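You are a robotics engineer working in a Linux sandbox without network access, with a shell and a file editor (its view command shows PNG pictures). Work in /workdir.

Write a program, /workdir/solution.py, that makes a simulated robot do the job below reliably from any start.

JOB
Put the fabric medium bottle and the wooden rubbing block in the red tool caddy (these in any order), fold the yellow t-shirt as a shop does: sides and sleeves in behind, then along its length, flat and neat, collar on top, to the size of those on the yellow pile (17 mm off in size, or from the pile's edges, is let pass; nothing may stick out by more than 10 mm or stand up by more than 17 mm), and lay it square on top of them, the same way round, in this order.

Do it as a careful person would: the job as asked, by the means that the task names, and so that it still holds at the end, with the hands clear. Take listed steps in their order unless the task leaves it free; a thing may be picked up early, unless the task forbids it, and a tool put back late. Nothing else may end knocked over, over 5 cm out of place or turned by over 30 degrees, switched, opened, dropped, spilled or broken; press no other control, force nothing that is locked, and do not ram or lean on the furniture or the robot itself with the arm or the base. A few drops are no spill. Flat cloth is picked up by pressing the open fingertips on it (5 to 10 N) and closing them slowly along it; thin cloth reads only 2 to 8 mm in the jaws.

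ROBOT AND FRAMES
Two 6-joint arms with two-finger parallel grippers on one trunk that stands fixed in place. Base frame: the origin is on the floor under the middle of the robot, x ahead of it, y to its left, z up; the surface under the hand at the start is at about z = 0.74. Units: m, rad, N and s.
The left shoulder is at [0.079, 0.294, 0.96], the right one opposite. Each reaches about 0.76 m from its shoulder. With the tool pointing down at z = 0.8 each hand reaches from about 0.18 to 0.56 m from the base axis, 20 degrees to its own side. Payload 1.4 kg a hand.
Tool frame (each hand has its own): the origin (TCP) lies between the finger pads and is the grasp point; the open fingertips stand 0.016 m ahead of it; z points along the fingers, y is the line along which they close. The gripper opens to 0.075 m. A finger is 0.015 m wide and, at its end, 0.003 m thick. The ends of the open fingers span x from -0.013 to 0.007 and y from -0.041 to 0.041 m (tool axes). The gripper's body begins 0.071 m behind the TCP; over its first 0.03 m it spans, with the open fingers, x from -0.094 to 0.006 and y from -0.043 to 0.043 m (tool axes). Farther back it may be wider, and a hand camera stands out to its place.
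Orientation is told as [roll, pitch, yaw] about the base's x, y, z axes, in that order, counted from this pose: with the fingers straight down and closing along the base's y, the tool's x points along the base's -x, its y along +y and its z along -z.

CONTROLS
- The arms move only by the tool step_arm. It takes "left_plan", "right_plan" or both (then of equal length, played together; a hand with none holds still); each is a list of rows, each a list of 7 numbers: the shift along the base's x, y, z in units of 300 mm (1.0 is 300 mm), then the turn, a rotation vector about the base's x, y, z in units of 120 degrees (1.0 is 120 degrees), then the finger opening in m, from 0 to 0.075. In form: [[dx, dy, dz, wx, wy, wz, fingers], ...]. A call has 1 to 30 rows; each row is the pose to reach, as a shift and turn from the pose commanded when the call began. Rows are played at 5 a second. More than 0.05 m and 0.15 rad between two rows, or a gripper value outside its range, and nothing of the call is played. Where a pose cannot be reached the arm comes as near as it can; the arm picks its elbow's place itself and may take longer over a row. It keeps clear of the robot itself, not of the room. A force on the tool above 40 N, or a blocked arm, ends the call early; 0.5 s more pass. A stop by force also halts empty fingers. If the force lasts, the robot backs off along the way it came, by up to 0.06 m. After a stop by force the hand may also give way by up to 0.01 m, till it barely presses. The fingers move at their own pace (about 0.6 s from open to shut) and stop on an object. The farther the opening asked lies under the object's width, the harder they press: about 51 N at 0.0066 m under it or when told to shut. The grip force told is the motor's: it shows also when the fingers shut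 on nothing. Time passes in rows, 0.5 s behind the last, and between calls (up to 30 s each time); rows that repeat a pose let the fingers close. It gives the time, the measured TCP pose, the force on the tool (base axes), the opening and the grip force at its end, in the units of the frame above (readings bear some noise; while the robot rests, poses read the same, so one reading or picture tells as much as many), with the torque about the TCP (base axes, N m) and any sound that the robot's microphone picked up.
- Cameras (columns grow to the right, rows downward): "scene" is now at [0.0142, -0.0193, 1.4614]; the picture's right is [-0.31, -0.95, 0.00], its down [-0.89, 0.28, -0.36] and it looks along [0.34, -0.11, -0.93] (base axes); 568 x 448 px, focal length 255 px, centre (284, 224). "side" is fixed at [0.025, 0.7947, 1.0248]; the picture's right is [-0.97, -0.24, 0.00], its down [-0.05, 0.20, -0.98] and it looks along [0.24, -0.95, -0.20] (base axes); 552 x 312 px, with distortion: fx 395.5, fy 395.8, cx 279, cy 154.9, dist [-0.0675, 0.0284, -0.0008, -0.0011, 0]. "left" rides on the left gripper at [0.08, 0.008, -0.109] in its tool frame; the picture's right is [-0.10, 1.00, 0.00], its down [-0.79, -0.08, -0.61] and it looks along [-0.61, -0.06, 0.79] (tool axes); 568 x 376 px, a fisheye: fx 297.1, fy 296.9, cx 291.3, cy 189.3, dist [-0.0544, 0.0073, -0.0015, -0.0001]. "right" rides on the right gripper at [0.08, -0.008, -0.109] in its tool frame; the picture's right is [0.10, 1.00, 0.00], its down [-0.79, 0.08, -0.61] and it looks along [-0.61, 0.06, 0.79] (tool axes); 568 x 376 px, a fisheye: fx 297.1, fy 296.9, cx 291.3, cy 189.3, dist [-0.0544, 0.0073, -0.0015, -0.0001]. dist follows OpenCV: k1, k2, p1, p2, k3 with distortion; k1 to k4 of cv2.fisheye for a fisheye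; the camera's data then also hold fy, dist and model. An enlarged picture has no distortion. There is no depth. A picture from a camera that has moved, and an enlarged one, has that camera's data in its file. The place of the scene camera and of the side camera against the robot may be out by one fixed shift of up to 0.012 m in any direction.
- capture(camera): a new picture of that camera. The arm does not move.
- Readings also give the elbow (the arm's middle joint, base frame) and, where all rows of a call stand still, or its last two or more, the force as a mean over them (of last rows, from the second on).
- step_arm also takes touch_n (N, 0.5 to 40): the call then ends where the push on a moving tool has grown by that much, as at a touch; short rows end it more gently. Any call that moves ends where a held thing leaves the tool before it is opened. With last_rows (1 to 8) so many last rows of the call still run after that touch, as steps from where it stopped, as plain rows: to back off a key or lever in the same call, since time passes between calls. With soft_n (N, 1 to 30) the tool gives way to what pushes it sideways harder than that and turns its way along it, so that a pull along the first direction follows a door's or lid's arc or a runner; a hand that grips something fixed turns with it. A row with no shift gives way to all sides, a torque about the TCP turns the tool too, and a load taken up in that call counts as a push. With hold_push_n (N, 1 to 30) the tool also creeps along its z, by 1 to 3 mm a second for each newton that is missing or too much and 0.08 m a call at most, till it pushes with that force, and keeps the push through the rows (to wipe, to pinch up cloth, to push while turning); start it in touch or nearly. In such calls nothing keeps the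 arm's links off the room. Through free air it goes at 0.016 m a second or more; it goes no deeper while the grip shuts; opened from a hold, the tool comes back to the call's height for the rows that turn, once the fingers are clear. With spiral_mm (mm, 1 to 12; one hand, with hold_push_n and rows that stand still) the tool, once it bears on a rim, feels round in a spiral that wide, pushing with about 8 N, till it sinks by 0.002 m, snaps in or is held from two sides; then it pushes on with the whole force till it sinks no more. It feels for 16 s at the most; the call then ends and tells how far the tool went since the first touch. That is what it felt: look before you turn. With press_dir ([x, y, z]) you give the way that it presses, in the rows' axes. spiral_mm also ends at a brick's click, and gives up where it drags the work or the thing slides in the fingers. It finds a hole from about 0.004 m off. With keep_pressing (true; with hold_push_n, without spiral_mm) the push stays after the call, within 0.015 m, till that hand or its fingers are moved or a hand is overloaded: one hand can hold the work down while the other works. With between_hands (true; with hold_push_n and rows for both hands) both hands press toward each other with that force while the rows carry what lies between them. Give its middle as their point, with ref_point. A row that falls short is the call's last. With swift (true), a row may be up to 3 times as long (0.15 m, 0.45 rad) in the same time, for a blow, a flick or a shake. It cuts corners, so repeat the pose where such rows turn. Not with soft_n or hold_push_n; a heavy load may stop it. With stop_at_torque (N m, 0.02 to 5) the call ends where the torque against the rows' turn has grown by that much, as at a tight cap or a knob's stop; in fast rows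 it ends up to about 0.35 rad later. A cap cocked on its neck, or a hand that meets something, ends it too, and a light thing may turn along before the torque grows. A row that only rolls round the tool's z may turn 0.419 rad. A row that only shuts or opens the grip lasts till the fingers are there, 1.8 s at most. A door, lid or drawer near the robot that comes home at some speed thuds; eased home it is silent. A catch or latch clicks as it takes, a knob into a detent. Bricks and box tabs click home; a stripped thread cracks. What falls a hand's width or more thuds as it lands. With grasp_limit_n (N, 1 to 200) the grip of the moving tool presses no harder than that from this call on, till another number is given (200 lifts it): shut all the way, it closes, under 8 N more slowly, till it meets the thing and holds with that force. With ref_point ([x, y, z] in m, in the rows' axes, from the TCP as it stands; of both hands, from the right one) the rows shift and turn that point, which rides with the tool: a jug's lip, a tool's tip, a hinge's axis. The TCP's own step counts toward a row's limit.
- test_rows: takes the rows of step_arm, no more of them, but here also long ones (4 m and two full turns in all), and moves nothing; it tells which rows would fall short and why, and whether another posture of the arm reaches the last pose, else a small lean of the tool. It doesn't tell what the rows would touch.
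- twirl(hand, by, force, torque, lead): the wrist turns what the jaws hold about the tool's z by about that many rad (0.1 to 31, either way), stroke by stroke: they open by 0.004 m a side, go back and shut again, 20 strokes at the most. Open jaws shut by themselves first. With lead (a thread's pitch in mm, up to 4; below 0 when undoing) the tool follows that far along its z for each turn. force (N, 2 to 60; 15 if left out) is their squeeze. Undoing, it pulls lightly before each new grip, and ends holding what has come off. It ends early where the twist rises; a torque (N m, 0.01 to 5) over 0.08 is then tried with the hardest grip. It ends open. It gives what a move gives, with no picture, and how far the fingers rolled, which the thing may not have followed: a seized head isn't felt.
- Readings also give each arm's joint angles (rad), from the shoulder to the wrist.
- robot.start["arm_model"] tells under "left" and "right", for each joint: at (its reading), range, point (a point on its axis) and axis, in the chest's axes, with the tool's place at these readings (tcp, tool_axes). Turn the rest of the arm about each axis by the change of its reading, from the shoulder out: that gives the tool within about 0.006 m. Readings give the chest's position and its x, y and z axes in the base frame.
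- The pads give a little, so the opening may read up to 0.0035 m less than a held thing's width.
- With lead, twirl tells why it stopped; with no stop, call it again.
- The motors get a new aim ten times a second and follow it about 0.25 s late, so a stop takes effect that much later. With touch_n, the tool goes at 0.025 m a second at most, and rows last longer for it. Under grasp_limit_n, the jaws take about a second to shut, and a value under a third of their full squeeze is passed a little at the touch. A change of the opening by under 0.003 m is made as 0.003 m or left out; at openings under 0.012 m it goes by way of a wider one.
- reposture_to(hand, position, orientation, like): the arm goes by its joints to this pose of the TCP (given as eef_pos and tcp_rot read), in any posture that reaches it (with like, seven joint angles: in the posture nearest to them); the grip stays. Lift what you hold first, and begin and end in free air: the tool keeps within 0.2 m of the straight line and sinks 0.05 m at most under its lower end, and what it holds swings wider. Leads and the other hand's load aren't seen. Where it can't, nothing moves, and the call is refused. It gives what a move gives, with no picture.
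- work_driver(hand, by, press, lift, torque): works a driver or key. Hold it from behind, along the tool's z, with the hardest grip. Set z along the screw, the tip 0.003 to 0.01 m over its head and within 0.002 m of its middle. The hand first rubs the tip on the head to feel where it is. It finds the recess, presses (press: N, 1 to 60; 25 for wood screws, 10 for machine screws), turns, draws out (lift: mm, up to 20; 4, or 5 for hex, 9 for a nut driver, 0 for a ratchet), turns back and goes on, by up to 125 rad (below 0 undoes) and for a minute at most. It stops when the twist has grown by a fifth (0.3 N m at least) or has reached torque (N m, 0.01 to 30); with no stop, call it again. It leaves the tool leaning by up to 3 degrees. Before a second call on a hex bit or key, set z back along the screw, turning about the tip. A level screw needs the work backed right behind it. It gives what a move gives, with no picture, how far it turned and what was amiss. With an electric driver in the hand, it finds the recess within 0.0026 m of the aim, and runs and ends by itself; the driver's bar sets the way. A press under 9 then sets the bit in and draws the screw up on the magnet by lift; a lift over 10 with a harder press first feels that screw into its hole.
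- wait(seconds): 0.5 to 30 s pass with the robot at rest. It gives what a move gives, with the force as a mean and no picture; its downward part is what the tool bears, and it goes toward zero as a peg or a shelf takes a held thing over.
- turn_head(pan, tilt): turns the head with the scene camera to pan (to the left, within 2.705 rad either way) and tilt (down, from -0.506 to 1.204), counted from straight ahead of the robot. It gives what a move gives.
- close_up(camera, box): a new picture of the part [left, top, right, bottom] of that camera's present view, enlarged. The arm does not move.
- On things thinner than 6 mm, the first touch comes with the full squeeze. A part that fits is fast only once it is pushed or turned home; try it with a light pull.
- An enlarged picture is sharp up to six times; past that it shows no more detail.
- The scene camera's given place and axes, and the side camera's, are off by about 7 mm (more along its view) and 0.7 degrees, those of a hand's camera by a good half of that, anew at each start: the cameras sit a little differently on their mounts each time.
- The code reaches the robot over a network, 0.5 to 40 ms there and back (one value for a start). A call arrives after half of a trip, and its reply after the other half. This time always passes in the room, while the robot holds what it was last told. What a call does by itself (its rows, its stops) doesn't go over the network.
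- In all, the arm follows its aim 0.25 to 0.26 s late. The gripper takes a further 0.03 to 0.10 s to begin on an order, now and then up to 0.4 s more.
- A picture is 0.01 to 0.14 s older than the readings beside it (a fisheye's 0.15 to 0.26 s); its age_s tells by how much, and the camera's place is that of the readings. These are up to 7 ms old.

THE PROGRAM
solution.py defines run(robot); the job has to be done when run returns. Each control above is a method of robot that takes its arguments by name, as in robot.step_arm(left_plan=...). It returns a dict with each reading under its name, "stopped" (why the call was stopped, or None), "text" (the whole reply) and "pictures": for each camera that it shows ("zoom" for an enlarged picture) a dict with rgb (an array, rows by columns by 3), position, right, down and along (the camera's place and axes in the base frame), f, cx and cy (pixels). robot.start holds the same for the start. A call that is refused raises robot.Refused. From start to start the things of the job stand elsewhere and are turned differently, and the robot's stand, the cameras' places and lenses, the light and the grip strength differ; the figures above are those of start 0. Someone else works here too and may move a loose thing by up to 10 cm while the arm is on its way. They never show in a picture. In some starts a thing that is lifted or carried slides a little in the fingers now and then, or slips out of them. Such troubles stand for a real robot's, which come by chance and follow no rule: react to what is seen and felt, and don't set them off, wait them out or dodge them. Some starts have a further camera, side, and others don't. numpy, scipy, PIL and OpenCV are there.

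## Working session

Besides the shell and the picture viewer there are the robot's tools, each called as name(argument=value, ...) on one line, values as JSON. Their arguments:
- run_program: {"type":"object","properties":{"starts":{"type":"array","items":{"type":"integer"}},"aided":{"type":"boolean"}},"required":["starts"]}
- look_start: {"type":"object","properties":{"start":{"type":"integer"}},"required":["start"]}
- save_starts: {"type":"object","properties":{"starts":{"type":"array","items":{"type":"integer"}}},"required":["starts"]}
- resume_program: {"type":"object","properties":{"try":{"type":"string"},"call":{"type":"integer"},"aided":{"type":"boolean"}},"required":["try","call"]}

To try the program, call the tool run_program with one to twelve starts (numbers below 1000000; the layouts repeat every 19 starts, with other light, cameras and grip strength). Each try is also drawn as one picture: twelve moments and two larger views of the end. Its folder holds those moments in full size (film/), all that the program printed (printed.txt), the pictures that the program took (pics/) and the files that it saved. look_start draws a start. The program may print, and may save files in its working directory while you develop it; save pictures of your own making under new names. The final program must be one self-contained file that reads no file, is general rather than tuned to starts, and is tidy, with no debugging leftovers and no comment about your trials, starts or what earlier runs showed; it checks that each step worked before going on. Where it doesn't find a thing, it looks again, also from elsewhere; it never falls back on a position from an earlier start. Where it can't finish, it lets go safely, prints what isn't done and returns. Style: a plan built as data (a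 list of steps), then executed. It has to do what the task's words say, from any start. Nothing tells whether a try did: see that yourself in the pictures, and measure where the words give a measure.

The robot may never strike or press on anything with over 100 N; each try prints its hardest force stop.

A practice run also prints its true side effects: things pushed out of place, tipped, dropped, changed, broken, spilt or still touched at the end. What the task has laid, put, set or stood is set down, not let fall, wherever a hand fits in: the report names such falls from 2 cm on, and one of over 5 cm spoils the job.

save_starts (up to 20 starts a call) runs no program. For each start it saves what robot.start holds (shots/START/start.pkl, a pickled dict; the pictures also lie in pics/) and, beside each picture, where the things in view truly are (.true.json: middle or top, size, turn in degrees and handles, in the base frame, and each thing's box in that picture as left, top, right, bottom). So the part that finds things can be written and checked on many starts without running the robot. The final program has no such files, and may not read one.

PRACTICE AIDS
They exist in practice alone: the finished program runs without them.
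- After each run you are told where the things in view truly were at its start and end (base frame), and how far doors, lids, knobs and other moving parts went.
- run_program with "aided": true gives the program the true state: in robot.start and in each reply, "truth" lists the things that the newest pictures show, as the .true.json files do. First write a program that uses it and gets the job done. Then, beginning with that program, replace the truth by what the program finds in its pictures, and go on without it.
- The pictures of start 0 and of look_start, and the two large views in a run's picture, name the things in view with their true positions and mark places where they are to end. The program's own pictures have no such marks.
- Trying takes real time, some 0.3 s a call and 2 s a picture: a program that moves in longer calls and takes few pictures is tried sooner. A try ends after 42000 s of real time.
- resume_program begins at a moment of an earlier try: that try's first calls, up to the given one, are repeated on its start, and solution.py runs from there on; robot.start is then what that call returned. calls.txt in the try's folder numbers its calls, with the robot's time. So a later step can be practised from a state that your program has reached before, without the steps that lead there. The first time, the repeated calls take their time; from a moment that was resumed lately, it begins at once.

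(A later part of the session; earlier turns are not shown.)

```bash
cd /workdir; cat src/d_arms.py src/e_job.py
```

```text
# ---------------------------------------------------------------- arms

SHOULDERS = {"left": np.array([0.06, 0.3, 0.96]), "right": np.array([0.06, -0.3, 0.96])}
OTHER = {"left": "right", "right": "left"}
UPPER_ARM, FOREARM, CRANK = 0.264, np.hypot(0.245, 0.06), np.arctan2(0.06, 0.245)
JOINT_LOWS = np.array([-1.536, 0.035, -1.536, 0.035, -2.059]) + 0.05
JOINT_HIGHS = np.array([2.059, 3.054, 1.536, 3.107, 2.059]) - 0.05
LEAST_SLACK = 0.022
FINGERS_DOWN = np.diag([-1.0, 1.0, -1.0])
TCP_TO_TIP = np.array([-0.003, 0.0, 0.016])
# What sticks out of a hand, in tool axes from the fingertips: the wrist, the camera, the racks and
# the heels of the fingers; and the room that each, and last the wrist's motor, needs from things.
HAND_PARTS = np.array([(-0.041, 0, -0.1823), (0.083, 0, -0.125), (-0.04, 0.08, -0.10), (-0.04, -0.08, -0.10),
                       (-0.091, 0.043, -0.087), (-0.091, -0.043, -0.087)])
PART_ROOM = np.array([0.05, 0.028, 0.02, 0.02, 0.008, 0.008, 0.046])
WRIST_MOTOR = 0.06
# The room that the upper arm, the forearm and the hand's parts need from the other arm.
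ARM_ROOM = np.array([0.085] * 4 + [0.065] + [0.075] * 5 + [0.05] + [0.075, 0.025, 0.02, 0.02, 0.012, 0.012, 0.02])
# Boxes as (least corner, greatest corner).
TABLE = (-1, -2, 0), (2, 2, TABLE_Z + 0.008)
PLATFORM = (-1, -0.46, 0), (0.178, 0.46, 0.842)
ROW_SHIFT, ROW_TURN = 0.045, 0.14
DOWNWARD = {"press_dir": [0, 0, -1]}


def lean_changes(most_yaw, most_roll):
    """Changes of (yaw, pitch, roll), the least disturbing first."""
    changes = np.stack(np.meshgrid(np.arange(-most_yaw, most_yaw + 1, 6), np.arange(-60, 61, 2),
                                   np.arange(-most_roll, most_roll + 1, 3)), -1).reshape(-1, 3)
    return changes[np.argsort(np.square(changes * [1.5, 1, 1]).sum(1), kind="stable")]


ANY_CHANGES, PINCH_CHANGES = lean_changes(12, 63), lean_changes(48, 0)
PUSH_CHANGES, CRAMPED_CHANGES = lean_changes(0, 9), lean_changes(42, 21)


def attitude(lean):
    """Tool axes for (yaw, pitch, roll). Pitch swings the fingertips ahead, roll swings them to the left."""
    yaw, pitch, roll = np.moveaxis(np.asarray(lean, float), -1, 0)
    return Rotation.from_euler("ZXY", np.stack([yaw, roll, -pitch], -1), degrees=True).as_matrix() @ FINGERS_DOWN


@dataclass(frozen=True)
class Pose:
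    """Where the fingertips are, how the hand leans and how far it is open."""
    tip: np.ndarray
    lean: np.ndarray
    opening: float

    @property
    def tcp(self):
        return self.tip - attitude(self.lean) @ TCP_TO_TIP

    def shifted(self, shift):
        return replace(self, tip=self.tip + shift)

    def opened(self, opening):
        return replace(self, opening=opening)

    def towards(self, other, part):
        return Pose(self.tip + part * (other.tip - self.tip),
                    np.add(self.lean, part * np.subtract(other.lean, self.lean)), other.opening)

    def row_to(self, other):
        turn = Rotation.from_matrix(attitude(other.lean) @ attitude(self.lean).T).as_rotvec()
        return [*(other.tcp - self.tcp) / 0.3, *turn / np.radians(120), other.opening]


PARKED = {"left": Pose(np.array([0.38, 0.42, 1.12]), (15, 60, 0), 0.045),
          "right": Pose(np.array([0.42, -0.42, 1.28]), (-15, 80, 0), 0.045)}


def arm_shape(hand, tip, axes):
    """For each set of tool axes: points along the arm, and how much more it could stretch (0 past a joint's end)."""
    parts = tip + HAND_PARTS @ axes.transpose(0, 2, 1)
    wrist = parts[:, 0] - SHOULDERS[hand]
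    azimuth = np.arctan2(wrist[:, 1], wrist[:, 0])
    turned = Rotation.from_euler("z", -azimuth[:, None]).as_matrix() @ axes @ FINGERS_DOWN
    pitch = np.arctan2(turned[:, 0, 2], turned[:, 2, 2])
    # Places in the arm's plane are complex numbers: up + outward * 1j.
    far = wrist[:, 2] + 1j * (np.hypot(wrist[:, 0], wrist[:, 1]) - 0.02) + 0.074 * np.exp(1j * pitch)
    bend = np.arccos(np.clip((abs(far) ** 2 - UPPER_ARM ** 2 - FOREARM ** 2) / (2 * UPPER_ARM * FOREARM), -1, 1))
    shoulder = np.angle(far) - np.angle(UPPER_ARM + FOREARM * np.exp(1j * bend))
    joints = np.stack([shoulder, bend + CRANK, pitch + np.pi - shoulder - bend - CRANK,
                       np.arccos(np.clip(turned[:, 1, 2], -1, 1)), np.arctan2(turned[:, 1, 0], turned[:, 1, 1])], 1)
    chain = np.hstack([np.outer(np.exp(1j * shoulder), np.linspace(0.05, UPPER_ARM, 5)),
                       far[:, None] - np.outer(np.exp(1j * (shoulder + bend + CRANK)), np.linspace(0.245, 0, 6)),
                       (far - (0.074 - 1j * WRIST_MOTOR) * np.exp(1j * pitch))[:, None]])
    outward, azimuth = chain.imag + 0.02, azimuth[:, None]
    links = SHOULDERS[hand] + np.stack([outward * np.cos(azimuth), outward * np.sin(azimuth), chain.real], -1)
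    within = ((joints > JOINT_LOWS) & (joints < JOINT_HIGHS)).all(1)
    return np.concatenate([links[:, :-1], parts, links[:, -1:]], 1), (UPPER_ARM + FOREARM - abs(far)) * within


def spaced(at, ends, pace):
    """Evenly spaced rows ({hand: pose}) from one row to another."""
    need = 0.0
    for hand, end in ends.items():
        yaw, pitch, roll = np.radians(np.abs(np.subtract(end.lean, at[hand].lean)))
        need = max(need, np.linalg.norm(end.tip - at[hand].tip) / pace, np.hypot(yaw + pitch, roll) / ROW_TURN)
    count = max(1, int(np.ceil(need - 1e-6)))
    return [{hand: at[hand].towards(end, k / count) for hand, end in ends.items()} for k in range(1, count + 1)]


class Arms:
    """Moves the hands. Poses are as the scene camera sees them; `offset` is that less what a hand reads."""

    def __init__(self, robot):
        self.robot = robot
        self.reading = robot.start
        self.obstacles = {"table": TABLE, "platform": PLATFORM}
        self.offset = {hand: np.zeros(3) for hand in HANDS}
        self.twist = {hand: np.zeros(3) for hand in HANDS}
        self.aim = {hand: self.measured(hand) for hand in HANDS}

    def width(self, hand):
        return self.reading[hand + "_width"]

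    def measured(self, hand):
        turn = Rotation.from_euler("xyz", self.reading[hand + "_tcp_rot"])
        yaw, roll, pitch = turn.as_euler("ZXY", degrees=True)
        tip = self.reading[hand + "_eef_pos"] + turn.apply(FINGERS_DOWN @ TCP_TO_TIP) + self.offset[hand]
        return Pose(tip, np.array([yaw, -pitch, roll]), min(self.width(hand), 0.075))

    def levelled(self, hand, pose):
        """The pose, rolled against the hand's present error, so that both fingertips are truly as high."""
        error = self.measured(hand).lean[2] - self.aim[hand].lean[2] + np.degrees(self.twist[hand][:2] @ unit(pose.lean[0]))
        return replace(pose, lean=pose.lean - np.clip([0, 0, error], -4, 4))

    def set_offset(self, hand, offset):
        self.aim[hand] = self.aim[hand].shifted(offset - self.offset[hand])
        self.offset[hand] = offset

    def allows(self, hand, tip, leans, other=None, margin=0.005, slack=LEAST_SLACK):
        """For each lean, whether the hand can be at tip with it, clear of things and of the other hand's pose."""
        points, spare = arm_shape(hand, tip - self.offset[hand], attitude(np.atleast_2d(leans)))
        free = spare > slack
        parts = points[:, -len(PART_ROOM):]
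        for low, high in [PLATFORM, *(np.subtract(box, self.offset[hand]) for box in self.obstacles.values())]:
            free &= (np.linalg.norm(parts - np.clip(parts, low, high), axis=2) > PART_ROOM).all(1)
        if other is not None:
            others = arm_shape(OTHER[hand], other.tip - self.offset[OTHER[hand]], attitude([other.lean]))[0][0]
            gaps = np.linalg.norm(points[free][:, :, None] - others, axis=3) - ARM_ROOM - ARM_ROOM[:, None]
            free[free] = (gaps > margin).all((1, 2))
        return free

    def posture(self, hand, pose, changes=ANY_CHANGES, **limits):
        """The pose, leaning as little otherwise as the arm needs; None if no lean will do."""
        for some in np.split(changes, [1, 100, 500, 1500, 3000, 6000]):
            if len(some):
                free = self.allows(hand, pose.tip, pose.lean + some, **limits)
                if free.any():
                    return replace(pose, lean=pose.lean + some[free.argmax()])
        return None

    def move(self, ways, pace=ROW_SHIFT):
        """Takes each hand through its list of poses, leaning as it has to. Returns whether they got through."""
        for margin in (0.005, 0.02, 0.035):
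            rows = self._route(ways, pace, margin)
            samples = [rows[k] for k in np.linspace(0, len(rows) - 1, min(len(rows), 30)).round().astype(int)]
            if "fall short" not in self.robot.test_rows(**self._plans(samples))["text"]:
                return self.play(rows)
        raise Trouble("an arm finds no clear way")

    def _route(self, ways, pace, margin):
        """The rows along the ways. Where both hands move, the left one makes room for the right one."""
        rows, at = [], self.aim
        for leg in zip(*ways.values()):
            ends = dict(zip(ways, leg))
            for row in spaced(at, ends, pace):
                for hand in sorted(row, reverse=True):
                    other = None if hand == "right" and "left" in row else {**self.aim, **row}[OTHER[hand]]
                    row[hand] = (self.posture(hand, row[hand], other=other, margin=margin)
                                 or self.posture(hand, row[hand], other=other, margin=-0.01, slack=0.008) or row[hand])
                rows.append(row)
            at = ends
        return rows

    def _plans(self, rows):
        return {hand + "_plan": [self.aim[hand].row_to(row[hand]) for row in rows] for hand in rows[0]}

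    def play(self, rows, pace=ROW_SHIFT, **options):
        """Plays rows ({hand: pose}) as they are. Returns whether they ran to their end."""
        rows = [row for at, ends in zip([self.aim] + rows, rows) for row in spaced(at, ends, pace)]
        for part in np.array_split(np.array(rows), -(-len(rows) // 30)):
            self.reading = self.robot.step_arm(**self._plans(part), **options)
            ended = self.reading["stopped"] is None and "out of reach" not in self.reading["text"]
            for hand, pose in part[-1].items():
                self.aim[hand] = pose if ended else self.measured(hand).opened(pose.opening)
                if "hold_push_n" in options:
                    sink = self.measured(hand).tip[2] - 0.006 - self.aim[hand].tip[2]
                    self.aim[hand] = self.aim[hand].shifted(sink * UP)
            if not ended:
                return False
        return True

    def settle(self, goals, keep=np.eye(3)):
        """Takes up most of the lag of the soft joints. `keep` projects out directions that must not be forced."""
        misses = {hand: keep @ (goal.tip - self.measured(hand).tip) for hand, goal in goals.items()}
        row = {hand: self.aim[hand].shifted(np.clip(0.7 * miss, -0.012, 0.012))
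               for hand, miss in misses.items() if np.linalg.norm(miss) > 0.0035}
        if row:
            self.play([row])

    def grip(self, hands, opening, **options):
        return self.play([{hand: self.aim[hand].opened(opening) for hand in hands}], **options)

    def touch_down(self, hands, force):
        """Lets the hands creep down until they press with the force. Returns whether all of them do."""
        for _ in range(6):
            heights = {hand: self.measured(hand).tip[2] for hand in hands}
            self.play([{hand: self.aim[hand] for hand in hands}] * 3, hold_push_n=force, **DOWNWARD)
            hands = [hand for hand, z in heights.items()
                     if z - self.measured(hand).tip[2] > 0.0015 or self.reading[hand + "_wrist_force"][2] < force]
            if not hands:
                break
        return not hands

    def park(self, hands=HANDS, rise=0.05):
        """Takes the hands out of the scene camera's way, where the commanded poses are set anew."""
        self.move({hand: [self.aim[hand].shifted(rise * UP), PARKED[hand]] for hand in hands})
        for hand in hands:
            turn = Rotation.from_matrix(attitude(self.aim[hand].lean) @ FINGERS_DOWN)
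            self.reading = self.robot.reposture_to(
                hand=hand, position=(self.aim[hand].tcp - self.offset[hand]).tolist(),
                orientation=turn.as_euler("xyz").tolist(), like=list(self.reading[hand + "_joint angles"]))

# ---------------------------------------------------------------- the job

class Job:
    """The robot, and what is known of the table."""

    def __init__(self, robot):
        self.robot = robot
        self.arms = Arms(robot)
        self.overview = None
        self.scene_error = np.zeros(6)
        self.table_edge = None
        self.shirt = None
        self.pile = None
        self.pile_top = None
        self.pile_home = None
        self.caddy = None
        self.things = {}

    def scene_view(self, picture):
        view = View(picture)
        return view.moved(self.scene_error, view.position)

    def look_round(self):
        self.overview = self.scene_view(self.robot.capture(camera="scene")["pictures"]["scene"])
        return self.overview

    def look(self, box):
        """An enlarged scene picture of a box on the table."""
        corners = [(x, y, z) for x in box[:2] for y in box[2:] for z in (TABLE_Z, TABLE_Z + 0.1)]
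        pixels = np.clip(self.overview.project(corners), 0, self.overview.light.shape[::-1]).astype(int)
        reply = self.robot.close_up(camera="scene", box=[*pixels.min(0).tolist(), *pixels.max(0).tolist()])
        return self.scene_view(reply["pictures"]["zoom"])

    def sight(self, hand, outline):
        """Learns where a hand truly is from how its camera sees a known outline. Returns its view if it does."""
        view = View(self.robot.capture(camera=hand)["pictures"][hand])
        view.position = view.position + self.arms.offset[hand]
        tip = self.arms.measured(hand).tip
        motion, matched = register(view, outline, tip, [0.008, 0.008, 0.006, 0.04, 0.04, 0.04])
        if matched < 160 or np.linalg.norm(motion[:3]) > 0.04:
            return None
        self.arms.set_offset(hand, self.arms.offset[hand] + motion[:3])
        self.arms.twist[hand] = motion[3:]
        return view.moved(motion, tip)

    def home_in(self, goals, outlines, rounds=3):
        """Brings the hands to their goals by sight, and returns how far each then trails its command.

        They come in from above and from the left each time, which takes up the play in the joints alike.
        """
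        arms = self.arms
        lags = {hand: np.zeros(3) for hand in goals}
        run_ups = {hand: raised(0.028 * unit(heading(goal.tip - SHOULDERS[hand]) + 90), 0.02)
                   for hand, goal in goals.items()}
        for _ in range(rounds):
            arms.move({hand: [goal.shifted(run_ups[hand] - lags[hand]), goal.shifted(-lags[hand])]
                       for hand, goal in goals.items()})
            for hand in goals:
                self.sight(hand, outlines[hand])
            lags = {hand: arms.measured(hand).tip - arms.aim[hand].tip for hand in goals}
            if all(np.linalg.norm(LEVEL @ (goal.tip - arms.measured(hand).tip)) < 0.004 for hand, goal in goals.items()):
                break
        return lags

    def avoid(self, name, points, top):
        box = box_round(points, 0.0)
        self.arms.obstacles[name] = ((box[0], box[2], 0.0), (box[1], box[3], top))

    def set_pile(self, frame, top):
        self.pile, self.pile_top = frame, top
        self.avoid("pile", frame.at(CORNERS * [FOLDED_LENGTH, FOLDED_WIDTH]), top)


def shirt_box(frame):
    return box_round(frame.place(SHIRT_OUTLINE), 0.03)


def see_print(job, near, z):
    """Looks for the print on top of the pile, first near a point, then all over the table. Also returns the view."""
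    for _ in range(3):
        box = box_round(near, 0.19)
        view = job.look(box)
        for oval in find_prints(view, box, z):
            if not is_shirts_print(job, oval) and np.linalg.norm(oval.origin - near) < 0.12:
                return oval, view
        ovals = find_prints(job.look(TABLE_AREA), TABLE_AREA, z)
        near = next((oval.at(-PRINT_ON_PILE) for oval in ovals if not is_shirts_print(job, oval)), near)
    raise Trouble("the pile is not in view")


def is_shirts_print(job, oval):
    return job.shirt is not None and np.linalg.norm(oval.origin - job.shirt.at(PRINT_ON_SHIRT)) < 0.1


def see_pile(job, near):
    """The frame of the top shirt of the pile: the origin in its middle, u toward the collar."""
    oval, view = see_print(job, near, PILE_Z)
    guess = oval.shifted(-PRINT_ON_PILE)
    return (fit_outline(view, guess, PILE_OUTLINE) or [guess])[0]


def survey(job):
    """Finds the shirt, the pile and the table's edge, and brings the cameras and the hands to agree."""
    arms = job.arms
    arms.park(rise=0.0)
    for pan, tilt in ((-0.15, 1.0), (-0.3, 1.1), (0.0, 0.9)):
        job.robot.turn_head(pan=pan, tilt=tilt)
        guess = guess_shirt(job.look_round())
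        view = guess and job.look(shirt_box(guess))
        fit = guess and fit_outline(view, guess, SHIRT_OUTLINE, tilt=0.02)
        if fit:
            break
    else:
        raise Trouble("no flat t-shirt in view")
    shirt, job.scene_error = fit
    outline = chart(view.moved(job.scene_error, view.position), shirt_box(shirt), CLOTH_Z)
    arms.move({"left": [Pose(raised(shirt.at((0.1, 0.15)), 0.88), (-30, 0, 0), 0.045)],
               "right": [Pose(raised(shirt.at((0.28, -0.13)), 0.88), (0, 20, 0), 0.045)]})
    for hand in HANDS:
        job.sight(hand, outline)
    common = np.mean(list(arms.offset.values()), 0) * [1, 1, 0]
    job.scene_error[:3] -= common
    job.shirt = Frame(shirt.origin - common[:2], shirt.angle)
    for hand in HANDS:
        arms.set_offset(hand, arms.offset[hand] - common)
    arms.park(rise=0.0)

    view = job.look_round()
    green = view.patches(view.colour("table"), TABLE_AREA, [TABLE_Z], 0.01, cell=0.002)[0]
    job.table_edge = np.percentile(green[:, 0], 0.2)
    arms.obstacles["wall"] = ((-1, -2, 0), (2, green[:, 1].min() - 0.012, 2))
    others = [patch.mean(0) for patch in cloth_patches(view, TABLE_AREA, [PILE_Z], 0.02, cell=0.003)
              if np.linalg.norm(patch.mean(0) - job.shirt.at(SHIRT_MIDDLE)) > 0.2]
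    job.pile_home = see_pile(job, (others or [job.shirt.origin])[0])
    job.set_pile(job.pile_home, PILE_Z)


# ---------------------------------------------------------------- the caddy

@dataclass(frozen=True)
class Thing:
    """Something to be put away. `place` and `set_yaws` are in the caddy's frame."""
    name: str
    find: object
    size: tuple
    height: float
    grip_height: float
    opening: float
    place: tuple
    set_yaws: tuple


BOTTLE = Thing("bottle", find_bottle, (0.04, 0.04), 0.1, 0.052, 0.075, (-0.05, 0.008), (-10, -30, 10))
BLOCK = Thing("block", find_block, (0.07, 0.042), 0.034, 0.026, 0.064, (0.032, -0.003), (12, 24, 36))
CARRY_HEIGHT = 0.06
CADDY_VIEWPOINT = (-0.05, -0.15)


def in_caddy(job, frame):
    return (abs(job.caddy.local(frame.origin)) < CADDY_SIZE / 2 - 0.015).all()


def look_for(job, thing):
    """Looks for a thing and the caddy, first where they are kept, then all over the table."""
    middle = job.shirt.at(SHIRT_MIDDLE)
    for box in ((job.table_edge - 0.01, middle[0] + 0.17, middle[1] + 0.08, middle[1] + 0.52),
                (job.table_edge - 0.01, middle[0] + 0.35, middle[1] - 0.3, middle[1] + 0.6)):
        view = job.look(box)
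        job.caddy = find_caddy(view, box) or job.caddy
        job.things = {other: other.find(view, box) for other in (BOTTLE, BLOCK)}
        if job.things[thing] and job.caddy:
            job.avoid("caddy", job.caddy.at(CORNERS * CADDY_SIZE), TABLE_Z + CADDY_HEIGHT)
            return job.things[thing]
    return None


def finger_room(job, thing, grip):
    """The least gap between the open fingers, set round `grip`, and whatever stands beside a thing."""
    fingers = grip.at([(0, side * (thing.opening / 2 + 0.003)) for side in (1, -1)])
    others = [(frame, other.size) for other, frame in job.things.items() if frame and other is not thing]
    return min(np.linalg.norm(np.maximum(abs(frame.local(fingers)) - np.divide(size, 2), 0), axis=1).min()
               for frame, size in others + [(job.caddy, CADDY_SIZE)])


def roomiest(job, thing, grip):
    """The grip, shifted sideways so that a finger beside a neighbour goes down the middle of the gap."""
    play = (thing.opening - thing.size[1]) / 2
    return grip.shifted((0, max(np.linspace(-0.005, 0.005, 11), key=lambda aside: min(
        finger_room(job, thing, grip.shifted((0, aside))), play - abs(aside)))))


def hold_pose(thing, point, floor, lean):
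    return Pose(raised(point, TABLE_Z + floor + thing.grip_height) + attitude(lean) @ TCP_TO_TIP, lean, thing.opening)


def grips(job, thing, frame):
    """The left hand's poses for taking a thing and for setting it in the caddy, with one pitch for both."""
    azimuth = heading(frame.origin - SHOULDERS["left"][:2])
    if thing is BOTTLE:
        yaws = sorted(0.7 * azimuth + np.array(sorted(range(-80, 81, 10), key=abs)),
                      key=lambda yaw: -min(finger_room(job, thing, Frame(frame.origin, yaw)), 0.025))
    else:
        yaws = [(frame.angle - azimuth + 70) % 180 + azimuth - 70]
    for yaw, pitch, set_yaw in itertools.product(yaws, sorted(range(-36, 40, 2), key=abs), thing.set_yaws):
        poses = (hold_pose(thing, roomiest(job, thing, Frame(frame.origin, yaw)).origin, 0.0, (yaw, pitch, 0)),
                 hold_pose(thing, job.caddy.at(thing.place), 0.004, (job.caddy.angle + set_yaw, pitch, 0)))
        if all(job.arms.allows("left", pose.tip, pose.lean)[0] for pose in poses):
            return poses
    raise Trouble(f"the {thing.name} is out of reach")


def left_hand_view(job):
    return job.sight("left", job.shirt.place(SHIRT_OUTLINE))


def hover_over(job, thing, frame):
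    """Brings the left hand over a thing, following it if it has been moved. Returns where it is."""
    for _ in range(3):
        take, _ = grips(job, thing, frame)
        job.arms.move({"left": [replace(take, tip=raised(take.tip, max(TABLE_Z + thing.height + 0.03, 0.825)))]})
        view = left_hand_view(job)
        seen = thing.find(view, box_round(frame.origin, 0.15)) if view else frame
        if seen is None or np.linalg.norm(seen.origin - frame.origin) < 0.025:
            return seen
        frame = seen
    return None


def holds(job, thing):
    return abs(job.arms.width("left") - thing.size[1]) < 0.011


def pick_up(job, thing, take):
    arms = job.arms
    above = take.shifted(0.048 * UP)
    arms.move({"left": [replace(take, tip=raised(take.tip, arms.aim["left"].tip[2])), above]}, 0.03)
    for _ in range(2):
        arms.settle({"left": above}, keep=LEVEL)
    sink = max(arms.measured("left").tip[2] - take.tip[2], 0.04)
    arms.play([{"left": arms.aim["left"].shifted(-sink * UP)}], pace=0.01, touch_n=12)
    if arms.measured("left").tip[2] > take.tip[2] + 0.009:
        return False
    arms.grip(["left"], 0.0, grasp_limit_n=35)
    return holds(job, thing) and arms.move({"left": [take.shifted(CARRY_HEIGHT * UP).opened(0.0)]}, 0.03)


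def set_in_caddy(job, thing, put):
    """Looks at the caddy from beside it, then lowers what the left hand holds onto its floor."""
    arms = job.arms
    above = put.shifted(CARRY_HEIGHT * UP).opened(0.0)
    if not arms.move({"left": [replace(above, tip=raised(job.caddy.at(CADDY_VIEWPOINT), above.tip[2]))]}, 0.03):
        return
    view = left_hand_view(job)
    caddy = view and find_caddy(view, box_round(job.caddy.origin, 0.25)) or job.caddy
    above = above.shifted(raised(caddy.at(thing.place) - job.caddy.at(thing.place), 0.0))
    if not arms.move({"left": [above.shifted(raised(-0.1 * caddy.axes[1], 0.0)), above]}, 0.03):
        return
    for _ in range(2):
        arms.settle({"left": above})
        arms.play([{"left": arms.aim["left"].shifted(-(CARRY_HEIGHT + 0.012) * UP)}], pace=0.008, touch_n=6)
        if arms.measured("left").tip[2] < put.tip[2] + 0.024 or not holds(job, thing):
            return
        inward = caddy.at(np.multiply(thing.place, (0.6, 0))) - caddy.at(thing.place)
        arms.play([{"left": above}, {"left": (above := above.shifted(raised(inward, 0.0)))}], pace=0.03)


def set_down_and_clear(job, hand, thing):
    """Lowers whatever the hand still holds until it is borne, opens the fingers and parks the hand."""
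    arms = job.arms
    lowest = TABLE_Z + thing.grip_height - 0.024
    if holds(job, thing) and arms.measured(hand).tip[2] > lowest + 0.036:
        arms.play([{hand: replace(arms.aim[hand], tip=raised(arms.aim[hand].tip, lowest))}], pace=0.008, touch_n=6)
    arms.grip([hand], max(0.056, arms.aim[hand].opening), grasp_limit_n=200)
    arms.park([hand], rise=max(0.88 - arms.aim[hand].tip[2], 0.0))


def put_in_caddy(job, thing):
    for _ in range(6):
        frame = look_for(job, thing)
        if frame is None:
            continue
        if in_caddy(job, frame):
            job.avoid(thing.name, frame.at(CORNERS * 0.024), TABLE_Z + thing.height + 0.004)
            return
        frame = hover_over(job, thing, frame)
        if frame:
            take, put = grips(job, thing, frame)
            if pick_up(job, thing, take):
                set_in_caddy(job, thing, put)
        set_down_and_clear(job, "left", thing)
    raise Trouble(f"the {thing.name} is not in the caddy")
```

```bash
cd /workdir; cat src/f_fold.py src/g_run.py
```

```text
# ---------------------------------------------------------------- cloth

PINCH_OPENING, PINCH_PUSH = 0.045, 5
BOTH_PLIES, ONE_PLY = 0.0023, 0.0013
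RIDGE, HOVER = 0.018, 0.062


def touching_height(pose):
    """How high the fingertips' middle is when their lowest corner is on the cloth."""
    return CLOTH_Z + np.abs(np.sin(np.radians(pose.lean[1:]))) @ [0.01, pose.opening / 2]


def pinch_pose(job, hand, point, yaw, pitch, **limits):
    pose = Pose(raised(point, CLOTH_Z + 0.005), np.array([yaw, pitch, 0]), PINCH_OPENING)
    return job.arms.posture(hand, pose, PINCH_CHANGES, **limits)


def pinch(job, places, outline, least=BOTH_PLIES):
    """Presses the open fingertips on the cloth and closes them along it.

    places gives each hand's (point, yaw, pitch); outline is cloth for the hands' cameras to go by.
    """
    arms = job.arms

    def poses(height, widening):
        found = {hand: pinch_pose(job, hand, *place) or pinch_pose(job, hand, *place, slack=0.012)
                 for hand, place in places.items()}
        if None in found.values():
            raise Trouble("the shirt is out of reach")
        return {hand: pose.shifted(height * UP).opened(pose.opening + widening) for hand, pose in found.items()}

    for attempt in range(4):
        lags = job.home_in(poses(HOVER, 0.005 * attempt), dict.fromkeys(places, outline), 1 if attempt else 3)
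        low = poses(0.012, 0.005 * attempt)
        arms.play([{hand: arms.levelled(hand, pose).shifted(-lags[hand]) for hand, pose in low.items()}], pace=0.02)
        if arms.touch_down(places, PINCH_PUSH):
            for hand, pose in low.items():
                error = touching_height(pose) - arms.measured(hand).tip[2]
                arms.set_offset(hand, arms.offset[hand] + np.clip(error, -0.02, 0.02) * UP)
        arms.grip(places, 0.0, hold_push_n=PINCH_PUSH, **DOWNWARD)
        places = {hand: place for hand, place in places.items()
                  if not (least if attempt < 2 else ONE_PLY) <= arms.width(hand) < 0.016}
        if not places:
            return
        arms.play([{hand: arms.aim[hand].shifted(0.01 * UP).opened(low[hand].opening) for hand in places}])
    raise Trouble("the fingers get no hold on the shirt")


def carry_cloth(job, ways, pace):
    if not job.arms.move(ways, pace):
        raise Trouble("an arm was stopped while it carried the shirt")
    if min(map(job.arms.width, ways)) < 0.001:
        raise Trouble("the shirt slipped out of the fingers")


def let_go(job, outward):
    """Opens the fingers so that they wipe the pinched ridge outward, and takes the hands away."""
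    arms, outward = job.arms, raised(outward, 0.0)
    arms.move({hand: [arms.aim[hand].shifted(0.008 * outward).opened(0.024)] for hand in HANDS})
    arms.move({hand: [arms.aim[hand].shifted(0.008 * outward + 0.03 * UP)] for hand in HANDS}, pace=0.02)
    arms.park(rise=0.06)


# ---------------------------------------------------------------- the sides

HEM_POINT, SHOULDER_POINT = np.array([0.028, 0.092]), np.array([0.392, 0.092])
NEAREST_HEM, STRIP_ANGLE, STRIP_Y = 0.24, -5.0, 0.02
TAUT = 0.012
# The way of the held line as (distance to the right of where it ends, height): hanging free, down to
# the right so that the right side lies face down, and back over it so that the left side goes under.
ZIGZAG = [(0.0, 0.355)] * 4 + [(0.066, 0.312), (0.217, 0.166), (0.184, 0.166), (0.068, 0.052), (RIDGE, 0.012)]


def locate_shirt(job, guess, outline):
    for _ in range(2):
        view = job.look(shirt_box(guess))
        fit = fit_outline(view, guess, outline)
        if fit:
            return fit[0], chart(view, shirt_box(fit[0]), CLOTH_Z)
        guess = guess_shirt(job.look_round()) or guess
    raise Trouble("the shirt does not lie flat where it can be seen")


def take_hem(job):
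    """Pinches the left fold line at the hem, and draws the shirt in till the right hand reaches its other end."""
    arms = job.arms
    shirt, outline = locate_shirt(job, job.shirt, SHIRT_OUTLINE)
    pinch(job, {"left": (shirt.at(HEM_POINT), shirt.angle, 0)}, outline)
    draw = (HEM_POINT - SHIRT_MIDDLE) / np.linalg.norm(HEM_POINT - SHIRT_MIDDLE)
    for pull in np.arange(0, 0.16, 0.005):
        job.shirt = shirt.shifted(pull * draw)
        right = pinch_pose(job, "right", job.shirt.at(SHOULDER_POINT), shirt.angle, 25, slack=0.035)
        if job.shirt.origin[0] < 0.212 or (right and right.lean[1] < 34):
            break
    hem = arms.measured("left").tip + raised(job.shirt.origin - shirt.origin, 0.008)
    left = Pose(hem, np.array([*arms.aim["left"].lean[:2], -10]), 0.0)
    right = pinch_pose(job, "right", job.shirt.at(SHOULDER_POINT), shirt.angle, 25)
    carry_cloth(job, {"left": [arms.posture("left", left, other=right, margin=0.025) or left]}, 0.02)


def take_shoulder(job):
    job.shirt, outline = locate_shirt(job, job.shirt, SHIRT_OUTLINE[SHIRT_OUTLINE[:, 0] > 0.24])
    pinch(job, {"right": (job.shirt.at(SHOULDER_POINT), job.shirt.angle, 25)}, outline)


def fold_sides(job):
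    """Lifts the shirt by the held line and lays it down in a zigzag, which puts both sides in behind."""
    arms = job.arms
    y = min(STRIP_Y, arms.obstacles["caddy"][0][1] - 0.015)
    crease = Frame(np.array([np.clip(job.table_edge, NEAREST_HEM, NEAREST_HEM + 0.015), y]), STRIP_ANGLE)
    held = {hand: arms.measured(hand) for hand in HANDS}
    line = held["right"].tip - held["left"].tip
    ways = {}
    for hand, u in (("left", -TAUT / 2), ("right", np.linalg.norm(line) + TAUT / 2)):
        lean = np.array([arms.aim[hand].lean[0] + crease.angle - heading(line), arms.aim[hand].lean[1], 0])
        ways[hand] = [replace(arms.aim[hand], tip=held[hand].tip + 0.04 * UP)]
        ways[hand] += [Pose(raised(crease.at((HEM_POINT[0] + u, -aside)), CLOTH_Z + height), lean, 0.0)
                       for aside, height in ZIGZAG]
    carry_cloth(job, ways, pace=0.025)
    across = raised(crease.axes[1], 0.0)
    arms.settle({hand: way[-1] for hand, way in ways.items()}, keep=np.outer(across, across))
    let_go(job, crease.axes[1])
    job.shirt = crease.shifted((0, -FOLDED_WIDTH / 2))


def shirt_points(job):
    """The points that the partly folded shirt covers, and its edges in space."""
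    box = box_round(job.shirt.at(SHIRT_MIDDLE + CORNERS * [0.45, FOLDED_WIDTH]), 0.06)
    for _ in range(2):
        view = job.look(box)
        patches = cloth_patches(view, box, [CLOTH_Z + 0.004], 0.04)
        if patches:
            points = min(patches, key=lambda patch: np.linalg.norm(patch.mean(0) - job.shirt.at(SHIRT_MIDDLE)))
            inside, outline = cKDTree(points[::7]), []
            for z, inner in ((CLOTH_Z + 0.004, False), (CLOTH_Z + 0.011, True)):
                edges = chart(view, box, z)
                cover = inside.query_ball_point(edges[:, :2], 0.01, return_length=True)
                outline.append(edges[(cover > 0) & ((cover > 36) == inner)])
            return points, np.vstack(outline)
        box = TABLE_AREA
    raise Trouble("the shirt is not in view")


def side_line(frame, points, side):
    """A frame along the left (1) or right (-1) edge of the shirt, and how far the edge strays from it."""
    u, v = frame.local(points).T
    stations = np.arange(0.06, 0.39, 0.01)
    edge = np.array([side * np.max(side * v[abs(u - station) < 0.002], initial=-1.0) for station in stations])
    slope, offset = np.polyfit(stations, edge, 1)
    stray = np.abs(edge - offset - slope * stations).max()
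    return Frame(frame.at((0, offset)), frame.angle + np.degrees(np.arctan(slope))), stray


def measure_strip(job):
    """The frame of the side-folded shirt (origin at the collar's tips), its width and its edges."""
    points, outline = shirt_points(job)
    left, right = (side_line(job.shirt, points, side)[0] for side in (1, -1))
    job.shirt = Frame((left.origin + right.origin) / 2, (left.angle + right.angle) / 2)
    width = np.linalg.norm(left.at(SHIRT_MIDDLE) - right.at(SHIRT_MIDDLE))
    u, v = job.shirt.local(points).T
    collar = np.mean([u[(side * v > 0) & (side * v < 0.07)].max() for side in (1, -1)])
    return job.shirt.shifted((collar, 0)), width, outline


# ---------------------------------------------------------------- the pile

# How the right hand may be held to push the pile from its left (1) or right (-1) side, as (yaw, pitch).
PUSH_LEANS = {1: [(90, -12), (-90, 44)], -1: [(-90, 0)]}
PUSH_GAP, PUSH_DOWN = 0.02, 4


def stroke(job, goal, side, lean, changes, nearer):
    """The right hand's poses, as far as it reaches, for pushing the pile to goal, and where the pile then is.

    Where the hand has to turn or roll, its fingers close up, so that both tips stay near the pile's foot.
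    """
    pile, poses, reached = job.pile, [], job.pile
    way = pile.local(goal.origin)
    contact = (-nearer or -0.055 * np.clip(way[0] / max(abs(way[1]), 0.01), -0.5, 0.5), side * FOLDED_WIDTH / 2)
    frames = [pile.shifted((0, side * PUSH_GAP))] + [
        Frame(pile.at(part * way), pile.angle + part * (goal.angle - pile.angle))
        for part in np.linspace(0, 1, 2 + int(abs(way[1]) / 0.015))]
    for frame in frames:
        job.set_pile(frame if poses else pile, job.pile_top)
        square = Pose(raised(frame.at(contact), TABLE_Z + 0.01), np.array([frame.angle + lean[0], lean[1], 0]), 0.075)
        pose = job.arms.posture("right", square, changes, slack=0.016)
        if pose is None:
            break
        askew = np.sin(np.radians(abs(pose.lean - square.lean)[::2].max()))
        poses.append(pose.opened(min(0.075, 0.011 / max(askew, 0.01))))
        reached = job.pile
    job.set_pile(pile, job.pile_top)
    return poses, reached


def push_pile(job, goal, side):
    """Slides the pile toward goal with the fingertips on the table against its foot. Returns whether the hand could."""
    arms = job.arms
    changes = [PUSH_CHANGES, CRAMPED_CHANGES] if side < 0 else [PUSH_CHANGES[:9]]
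    for nearer in (0.0, 0.015, 0.03, 0.045):
        poses, end = max((stroke(job, goal, side, *way, nearer) for way in itertools.product(PUSH_LEANS[side], changes)),
                         key=lambda found: len(found[0]))
        if len(poses) > 2:
            break
        goal = job.pile.shifted((0, -side * 0.06))
    else:
        return False
    arms.move({"right": [poses[0].shifted(raised((0, 0.02), 0.085))]})
    if side < 0:
        job.sight("right", job.pile.place(PILE_OUTLINE))
    arms.move({"right": [poses[0].shifted(0.055 * UP)]}, pace=0.015)
    arms.settle({"right": poses[0]}, keep=LEVEL)
    arms.play([{"right": replace(poses[0], tip=arms.aim["right"].tip - 0.045 * UP)}], pace=0.012)
    if arms.touch_down(["right"], PINCH_PUSH) and arms.measured("right").tip[2] < TABLE_Z + 0.03:
        level = arms.aim["right"].tip[2] - poses[0].tip[2]
        arms.play([{"right": pose.shifted(level * UP)} for pose in poses[1:]], hold_push_n=PUSH_DOWN, **DOWNWARD)
        job.set_pile(end, job.pile_top)
        arms.play([{"right": arms.aim["right"].shifted(raised(0.02 * side * end.axes[1], 0.012))}])
    arms.park(["right"], rise=0.09)
    return True


def fetch_pile(job):
    """Slides the pile up beside the shirt."""
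    _, width, _ = measure_strip(job)
    for _ in range(4):
        job.set_pile(see_pile(job, job.pile.origin), PILE_Z)
        goal = Frame(np.array([max(0.37, job.table_edge + 0.085), 0.0]), np.clip(job.pile.angle, 0, 8))
        overlap = job.shirt.local(goal.at(CORNERS * [FOLDED_LENGTH, FOLDED_WIDTH]))[:, 1].max() + width / 2
        goal = Frame(goal.origin - (0, overlap + 0.03), goal.angle)
        if job.pile.origin[1] > goal.origin[1] - 0.025:
            return
        if not push_pile(job, goal, -1):
            break
    raise Trouble("the pile does not come within reach of both hands")


# The last fold: how far it lies from the collar, and how far each pinch is from the middle line.
FOLD_FROM_COLLAR, PINCH_ASIDE = 0.24, 0.045
# The way of the held fold as (place along the pile, height over it).
LAYING = [(0.12, 0.235)] * 4 + [(0.12, 0.205), (-0.07, 0.052), (-0.108, 0.028)]
# How the hands are held for it, as (yaw, pitch): leaning apart, with their bodies side by side.
FOLD_LEANS = {"left": (-98, 38), "right": (78, 36)}


def fold_onto_pile(job):
    """Lifts the shirt by its middle, so that it hangs doubled, and lays it on the pile, collar first."""
    arms, pile = job.arms, job.pile
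    strip, width, outline = measure_strip(job)

    def over_pile(hand, u, v, height, opening=0.0):
        return Pose(raised(pile.at((u, v)), PILE_Z + height), np.array([*FOLD_LEANS[hand], 0]), opening)

    at_strip = dict(arms.offset)
    lags = job.home_in({hand: over_pile(hand, -0.1, side * (PINCH_ASIDE + 0.01), HOVER, 0.06) for hand, side in SIDES.items()},
                       {hand: pile.place(PILE_FROM[side]) for hand, side in SIDES.items()}, rounds=1)
    at_pile = dict(arms.offset)
    for hand in HANDS:
        arms.set_offset(hand, at_strip[hand])

    pinch(job, {hand: (strip.at((-FOLD_FROM_COLLAR, side * PINCH_ASIDE)), *FOLD_LEANS[hand])
                for hand, side in SIDES.items()}, outline)
    held = {hand: arms.measured(hand) for hand in HANDS}
    print("held", {hand: strip.local(held[hand].tip) for hand in HANDS}, arms.offset, at_pile, lags)
    carry_cloth(job, {hand: [replace(arms.aim[hand], tip=held[hand].tip + 0.268 * UP)] for hand in HANDS}, 0.025)
    job.hook("lifted")
    ways = {}
    for hand, side in SIDES.items():
        arms.set_offset(hand, at_pile[hand])
        u, v = strip.local(held[hand].tip) + (FOLD_FROM_COLLAR, side * 0.003)
        ways[hand] = [over_pile(hand, u + along, v, height).shifted(-lags[hand]) for along, height in LAYING]
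    carry_cloth(job, ways, 0.022)
    job.hook("laid")
    let_go(job, -pile.axes[0])
    job.shirt = None
    job.set_pile(pile, PILE_Z + 0.025)


def return_pile(job):
    """Pushes the pile back to its place, following it by the print of the shirt that now lies on top."""
    home = job.pile_home
    marker, _ = see_print(job, job.pile.origin, job.pile_top)
    slip, twist = marker.local(job.pile.origin), job.pile.angle - marker.angle
    for _ in range(4):
        if home.local(job.pile.origin)[1] < 0.01 or not push_pile(job, home, 1):
            break
        marker, _ = see_print(job, job.pile.origin, job.pile_top)
        job.set_pile(Frame(marker.at(slip), marker.angle + twist), job.pile_top)
    if np.linalg.norm(home.local(job.pile.origin)) > 0.04:
        raise Trouble("the pile is not back in its place")


# ---------------------------------------------------------------- the plan

PLAN = [
    ("look over the table", survey),
    ("put the bottle in the caddy", put_in_caddy, BOTTLE),
    ("put the block in the caddy", put_in_caddy, BLOCK),
    ("take the shirt by the hem", take_hem),
    ("take the shirt by the shoulder", take_shoulder),
    ("fold the sides and sleeves in behind", fold_sides),
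    ("draw the pile within reach of both hands", fetch_pile),
    ("fold the shirt along its length and lay it on the pile", fold_onto_pile),
    ("slide the pile back to its place", return_pile),
]


def run(robot):
    job = Job(robot)
    for number, (name, action, *arguments) in enumerate(PLAN):
        try:
            action(job, *arguments)
        except (Trouble, robot.Refused) as trouble:
            print(f"Stopped: {trouble}. Not done: " + "; ".join(step[0] for step in PLAN[number:]) + ".")
            return
    print("Done.")
```

```bash
cd /workdir; cat solution.py; echo ------; cat dev/sol019.py; echo ------; cat dev/harness.py; echo -----; cat dev/lg.sh dev/build.sh; ls dev runs
```

```text
import sys; sys.path.insert(0,'/workdir/dev')
from harness import *
from main import *
N,YAW,OP={9:(5,0,.075),17:(10,0,.075),14:(6,-40,.075),2:(10,-40,.05),13:(5,-90,.075),12:(4,0,.05)}[START%19]
def tr(job,spy,tag):
    ts=[spy.T[k] for k in('pile','pile0') if k in spy.T]
    fs=[Frame(np.array(t['centre'][:2]),t['yaw']+90) for t in ts]
    log('TR',tag,'seen',job.pile.origin,round(job.pile.angle,1),'true',[(f.origin,f.angle) for f in fs],'rel',fs[0].local(fs[-1].origin))
def drag(job,goal):
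    a=job.arms; pile=job.pile
    job.avoid('pile',np.vstack([f.at(CORNERS*[.23,.19]) for f in(pile,goal)]),job.pile_top)
    def poses():
        for spot,dy,pitch in itertools.product([(0,0),(-.03,.015),(-.05,.03)],(0,-10,10,-20,20),sorted(range(-20,42,4),key=abs)):
            ps=[Pose(raised(f.at(spot),job.pile_top+.003),np.array([f.angle+YAW+dy,pitch,0]),OP) for f in(pile,goal)]
            if all(a.allows('right',p.tip,p.lean,slack=.025)[0] for p in ps): return ps
    p,q=poses(); log('poses',p,q)
    a.move({'right':[p.shifted(.08*UP),p.shifted(.02*UP)]})
    a.touch_down(['right'],N)
    target=a.measured('right').tip+q.tip-p.tip
    for k in range(3):
        miss=LEVEL@(target-a.measured('right').tip)
        if np.linalg.norm(miss)<.004 and k: break
        a.play([{'right':replace(q,tip=a.aim['right'].tip+miss)}],pace=.015,hold_push_n=N,**DOWNWARD)
    e=replace(q,tip=raised(a.measured('right').tip,a.aim['right'].tip[2]))
    a.play([{'right':e},{'right':e.shifted(.04*UP)}],pace=.015)
    a.park(['right'],rise=.04)
def after(k,job,spy):
    M.PART_ROOM[-1]=.066
    home=job.pile; tr(job,spy,'start')
    for goal in (Frame(home.origin+(-.04,.095),home.angle+8),home,Frame(home.origin+(-.02,.095),home.angle),home):
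        for i in range(2):
            drag(job,goal); job.set_pile(see_pile(job,goal.origin),PILE_Z); spy.wait(seconds=.5)
            err=goal.local(job.pile.origin); da=job.pile.angle-goal.angle
            tr(job,spy,'stroke%d err %s %.1f'%(i,(err*1000).round(),da))
            if np.linalg.norm(err)<.008 and abs(da)<3: break
    spy.flush()
def run(robot):
    try: drive(robot,steps=[0],after=after)
    except Exception as e: log(traceback.format_exc()); print(repr(e))
------
import sys; sys.path.insert(0,'/workdir/dev')
from harness import *
M.PINCH_ASIDE={4:.04,10:.05,0:.055}.get(START,.045)
def hook(job,tag):
    spy=job.robot; log('HOOK',tag)
    if 'side' in spy.start['pictures']: spy.capture(camera='side')
    job.look((0.15,0.65,-0.5,0.1)); truth(spy,tag)
M.Job.hook=hook
def after(k,job,spy):
    if k in(5,7,8):
        job.look((0.17,0.75,-0.8,0.1) if k==8 else (0.17,0.75,-0.5,0.1)); truth(spy,'after%d'%k)
        if k==7:
            job.look(M.box_round(job.pile.origin,.17))
            if 'side' in spy.start['pictures']: spy.capture(camera='side')
def run(robot): drive(robot,steps=[0,3,4,5,6,7,8],after=after)
------
"""dev wrapper: logs every call, pickles the job after each step, can resume."""
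import sys,os,re,time,pickle,builtins,traceback,shutil,inspect
import numpy as np
sys.path.insert(0,'/workdir')
shutil.copy('/workdir/main.py','main_used.py')
import main as M
np.set_printoptions(precision=4,suppress=True,linewidth=200)
LOG=open('log.txt','a',buffering=1)
def log(*a): builtins.print(*a,file=LOG)
M.print=log
START=int(re.findall(r'start(\d+)',os.getcwd())[0])
class Spy:
    def __init__(s,robot): s.r=robot; s.Refused=robot.Refused; s.start=robot.start; s.n=0; s.t0=time.time(); s.job=None; s.T={}; s.pend=None; s.note(robot.start)
    def note(s,r):
        for t in r.get('truth') or []:
            n=t['name']
            if 'folded' in n: n='pile' if t['centre'][2]>0.76 else 'pile0'
            s.T[n]=t
    def flush(s):
        if s.pend:
            tag,hs,r=s.pend; s.pend=None; a=s.job.arms
            for h in hs:
                m=a.measured(h)
                log(f"{tag} {h[0].upper()} p={m.tip} e={np.round((m.tip-a.aim[h].tip)*1000).astype(int)} lean={np.round(m.lean).astype(int)} F={r[h+'_wrist_force']} w={r[h+'_width']} g={r[h+'_gripper_force']}")
            extra=[t for t in r['text'].split('\n') if not t.startswith(('clock','left_','right_','chest','head')) and 'joints allow' not in t and not t.startswith('stops so far')]
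            if extra or r['stopped']: log('    !',r['stopped'],extra)
    def __getattr__(s,name):
        f=getattr(s.r,name)
        def g(**kw):
            s.flush()
            r=f(**kw); s.n+=1; s.note(r)
            st=[x.function for x in inspect.stack(0) if x.filename.endswith('main.py') and x.function not in('play','<genexpr>','<dictcomp>')]
            tag=f"#{s.n} t={r.get('clock')} rt={time.time()-s.t0:.0f} {'<'.join(st[:2])}"
            if name=='step_arm':
                hs=[h for h in M.HANDS if h+'_plan' in kw]; s.pend=(tag+f" n={len(kw[hs[0]+'_plan'])}",hs,r)
            elif name=='test_rows':
                if 'fall short' in r['text']: log(tag,'TEST',r['text'][:300])
            else: log(tag,name,kw)
            return r
        return g
def wrap(name):
    f=getattr(M,name)
    def g(*a,**k):
        r=f(*a,**k)
        d=r
        if name=='measure_strip': d=r[:2]
        log('   >',name,d); return r
    setattr(M,name,g)
for n in 'register see_pile find_caddy side_line measure_strip look_for hover_over'.split():
    if hasattr(M,n): wrap(n)
def truth(spy,tag=''):
    for k in('yellow t-shirt','pile','pile0'):
        if k in spy.T: log('TRUTH',tag,k,{a:b for a,b in spy.T[k].items() if a not in('name','box','size','foot_top_z')})
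def drive(robot,steps=None,resume=None,after=None):
    spy=Spy(robot); job=M.Job(spy); spy.job=job
    if resume:
        d=pickle.load(open(resume,'rb')); spy.n=d.pop('n'); job.__dict__.update(d); job.robot=spy; job.arms.robot=spy
    for k,(name,action,*args) in enumerate(M.PLAN):
        if steps is not None and k not in steps: continue
        log('=====',k,name)
        try: action(job,*args)
        except Exception as e:
            spy.flush(); log('FAILED',traceback.format_exc()); print('FAILED at',k,repr(e))
            try:
                job.arms.grip(M.HANDS,0.03); job.arms.park(); job.look((0.17,0.75,-0.5,0.2)); truth(spy)
            except Exception: log(traceback.format_exc())
            return job
        spy.flush(); log('offsets',job.arms.offset); truth(spy,'(last seen)')
        job.robot=job.arms.robot=None
        pickle.dump(dict(job.__dict__,n=spy.n),open(f'state{k}.pkl','wb')); job.robot=job.arms.robot=spy
        log('saved',k,'at call',spy.n)
        if after: after(k,job,spy)
    return job
-----
#!/bin/sh
# lg.sh RUN START FROMSTEP [TOSTEP]
awk -v a=$3 -v b=${4:-99} '/^=====/{k=$2} k>=a&&k<=b' /workdir/runs/$1_start$2/log.txt | grep -v "None ..stops so far\|^saved\|^  File\|^    [a-z^]\|Traceback\|TRUTH.*pile0" | sed -e 's/rt=[0-9]* //' -e 's/array//g' -e 's/t=None //' -e "s/ {'camera.*//" -e 's/\[".*//' -e 's/  */ /g' | cut -c1-${W:-150}
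#!/bin/sh
cd /workdir && cat src/[a-z]_*.py > main.py && python3 -c "import main"
dev:
__pycache__
an1.py
an10.py
an11.py
an12.py
an13.py
an14.py
an15.py
an16.py
an17.py
an2.py
an20.py
an21.py
an22.py
an23.py
an24.py
an25.py
an3.py
an30.py
an31.py
an32.py
an33.py
an4.py
an5.py
an6.py
an7.py
an8.py
an9.py
build.sh
cam.py
dry.py
dry_stubs.py
errs.pkl
grid.py
harness.py
kin.py
kin0.py
kv.py
lg.sh
lib.py
m_a.png
m_b.png
main_018.py
main_021.py
mock.py
mont.py
see.py
sheet.py
sol019.py
src_021
src_old
t.png
zo.py

runs:
002_start1
003_start0
004_start0
005_start0
005_start1
005_start2
005_start3
005_start4
005_start5
005_start6
005_start7
005_start8
005_start9
006_start0
006_start2
006_start21
006_start23
006_start4
006_start42
007_start0
007_start10
007_start2
007_start21
007_start23
007_start4
008_start10
009_start10
010_start10
011_start1
011_start10
011_start20
011_start25
011_start3
011_start6
012_start0
012_start1
012_start2
012_start3
013_start0
013_start10
013_start18
013_start2
013_start4
013_start7
014_start10
014_start17
014_start18
014_start2
014_start4
014_start7
015_start10
015_start105
015_start29
015_start48
015_start67
015_start86
016_start10
016_start17
016_start18
016_start2
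016_start4
016_start9
017_start10
017_start17
017_start18
017_start2
017_start4
017_start9
018_start1
018_start11
018_start12
018_start13
018_start14
018_start15
018_start16
018_start17
018_start33
018_start36
018_start4
018_start8
019_start0
019_start10
019_start14
019_start17
019_start4
019_start9
020_start14
021_start0
021_start10
021_start14
021_start17
021_start4
021_start9
022_start0
022_start10
022_start14
022_start17
022_start4
022_start9
023_start0
023_start10
023_start14
023_start17
023_start4
023_start9
024_start10
025_start12
025_start13
025_start14
025_start17
025_start2
025_start9
```

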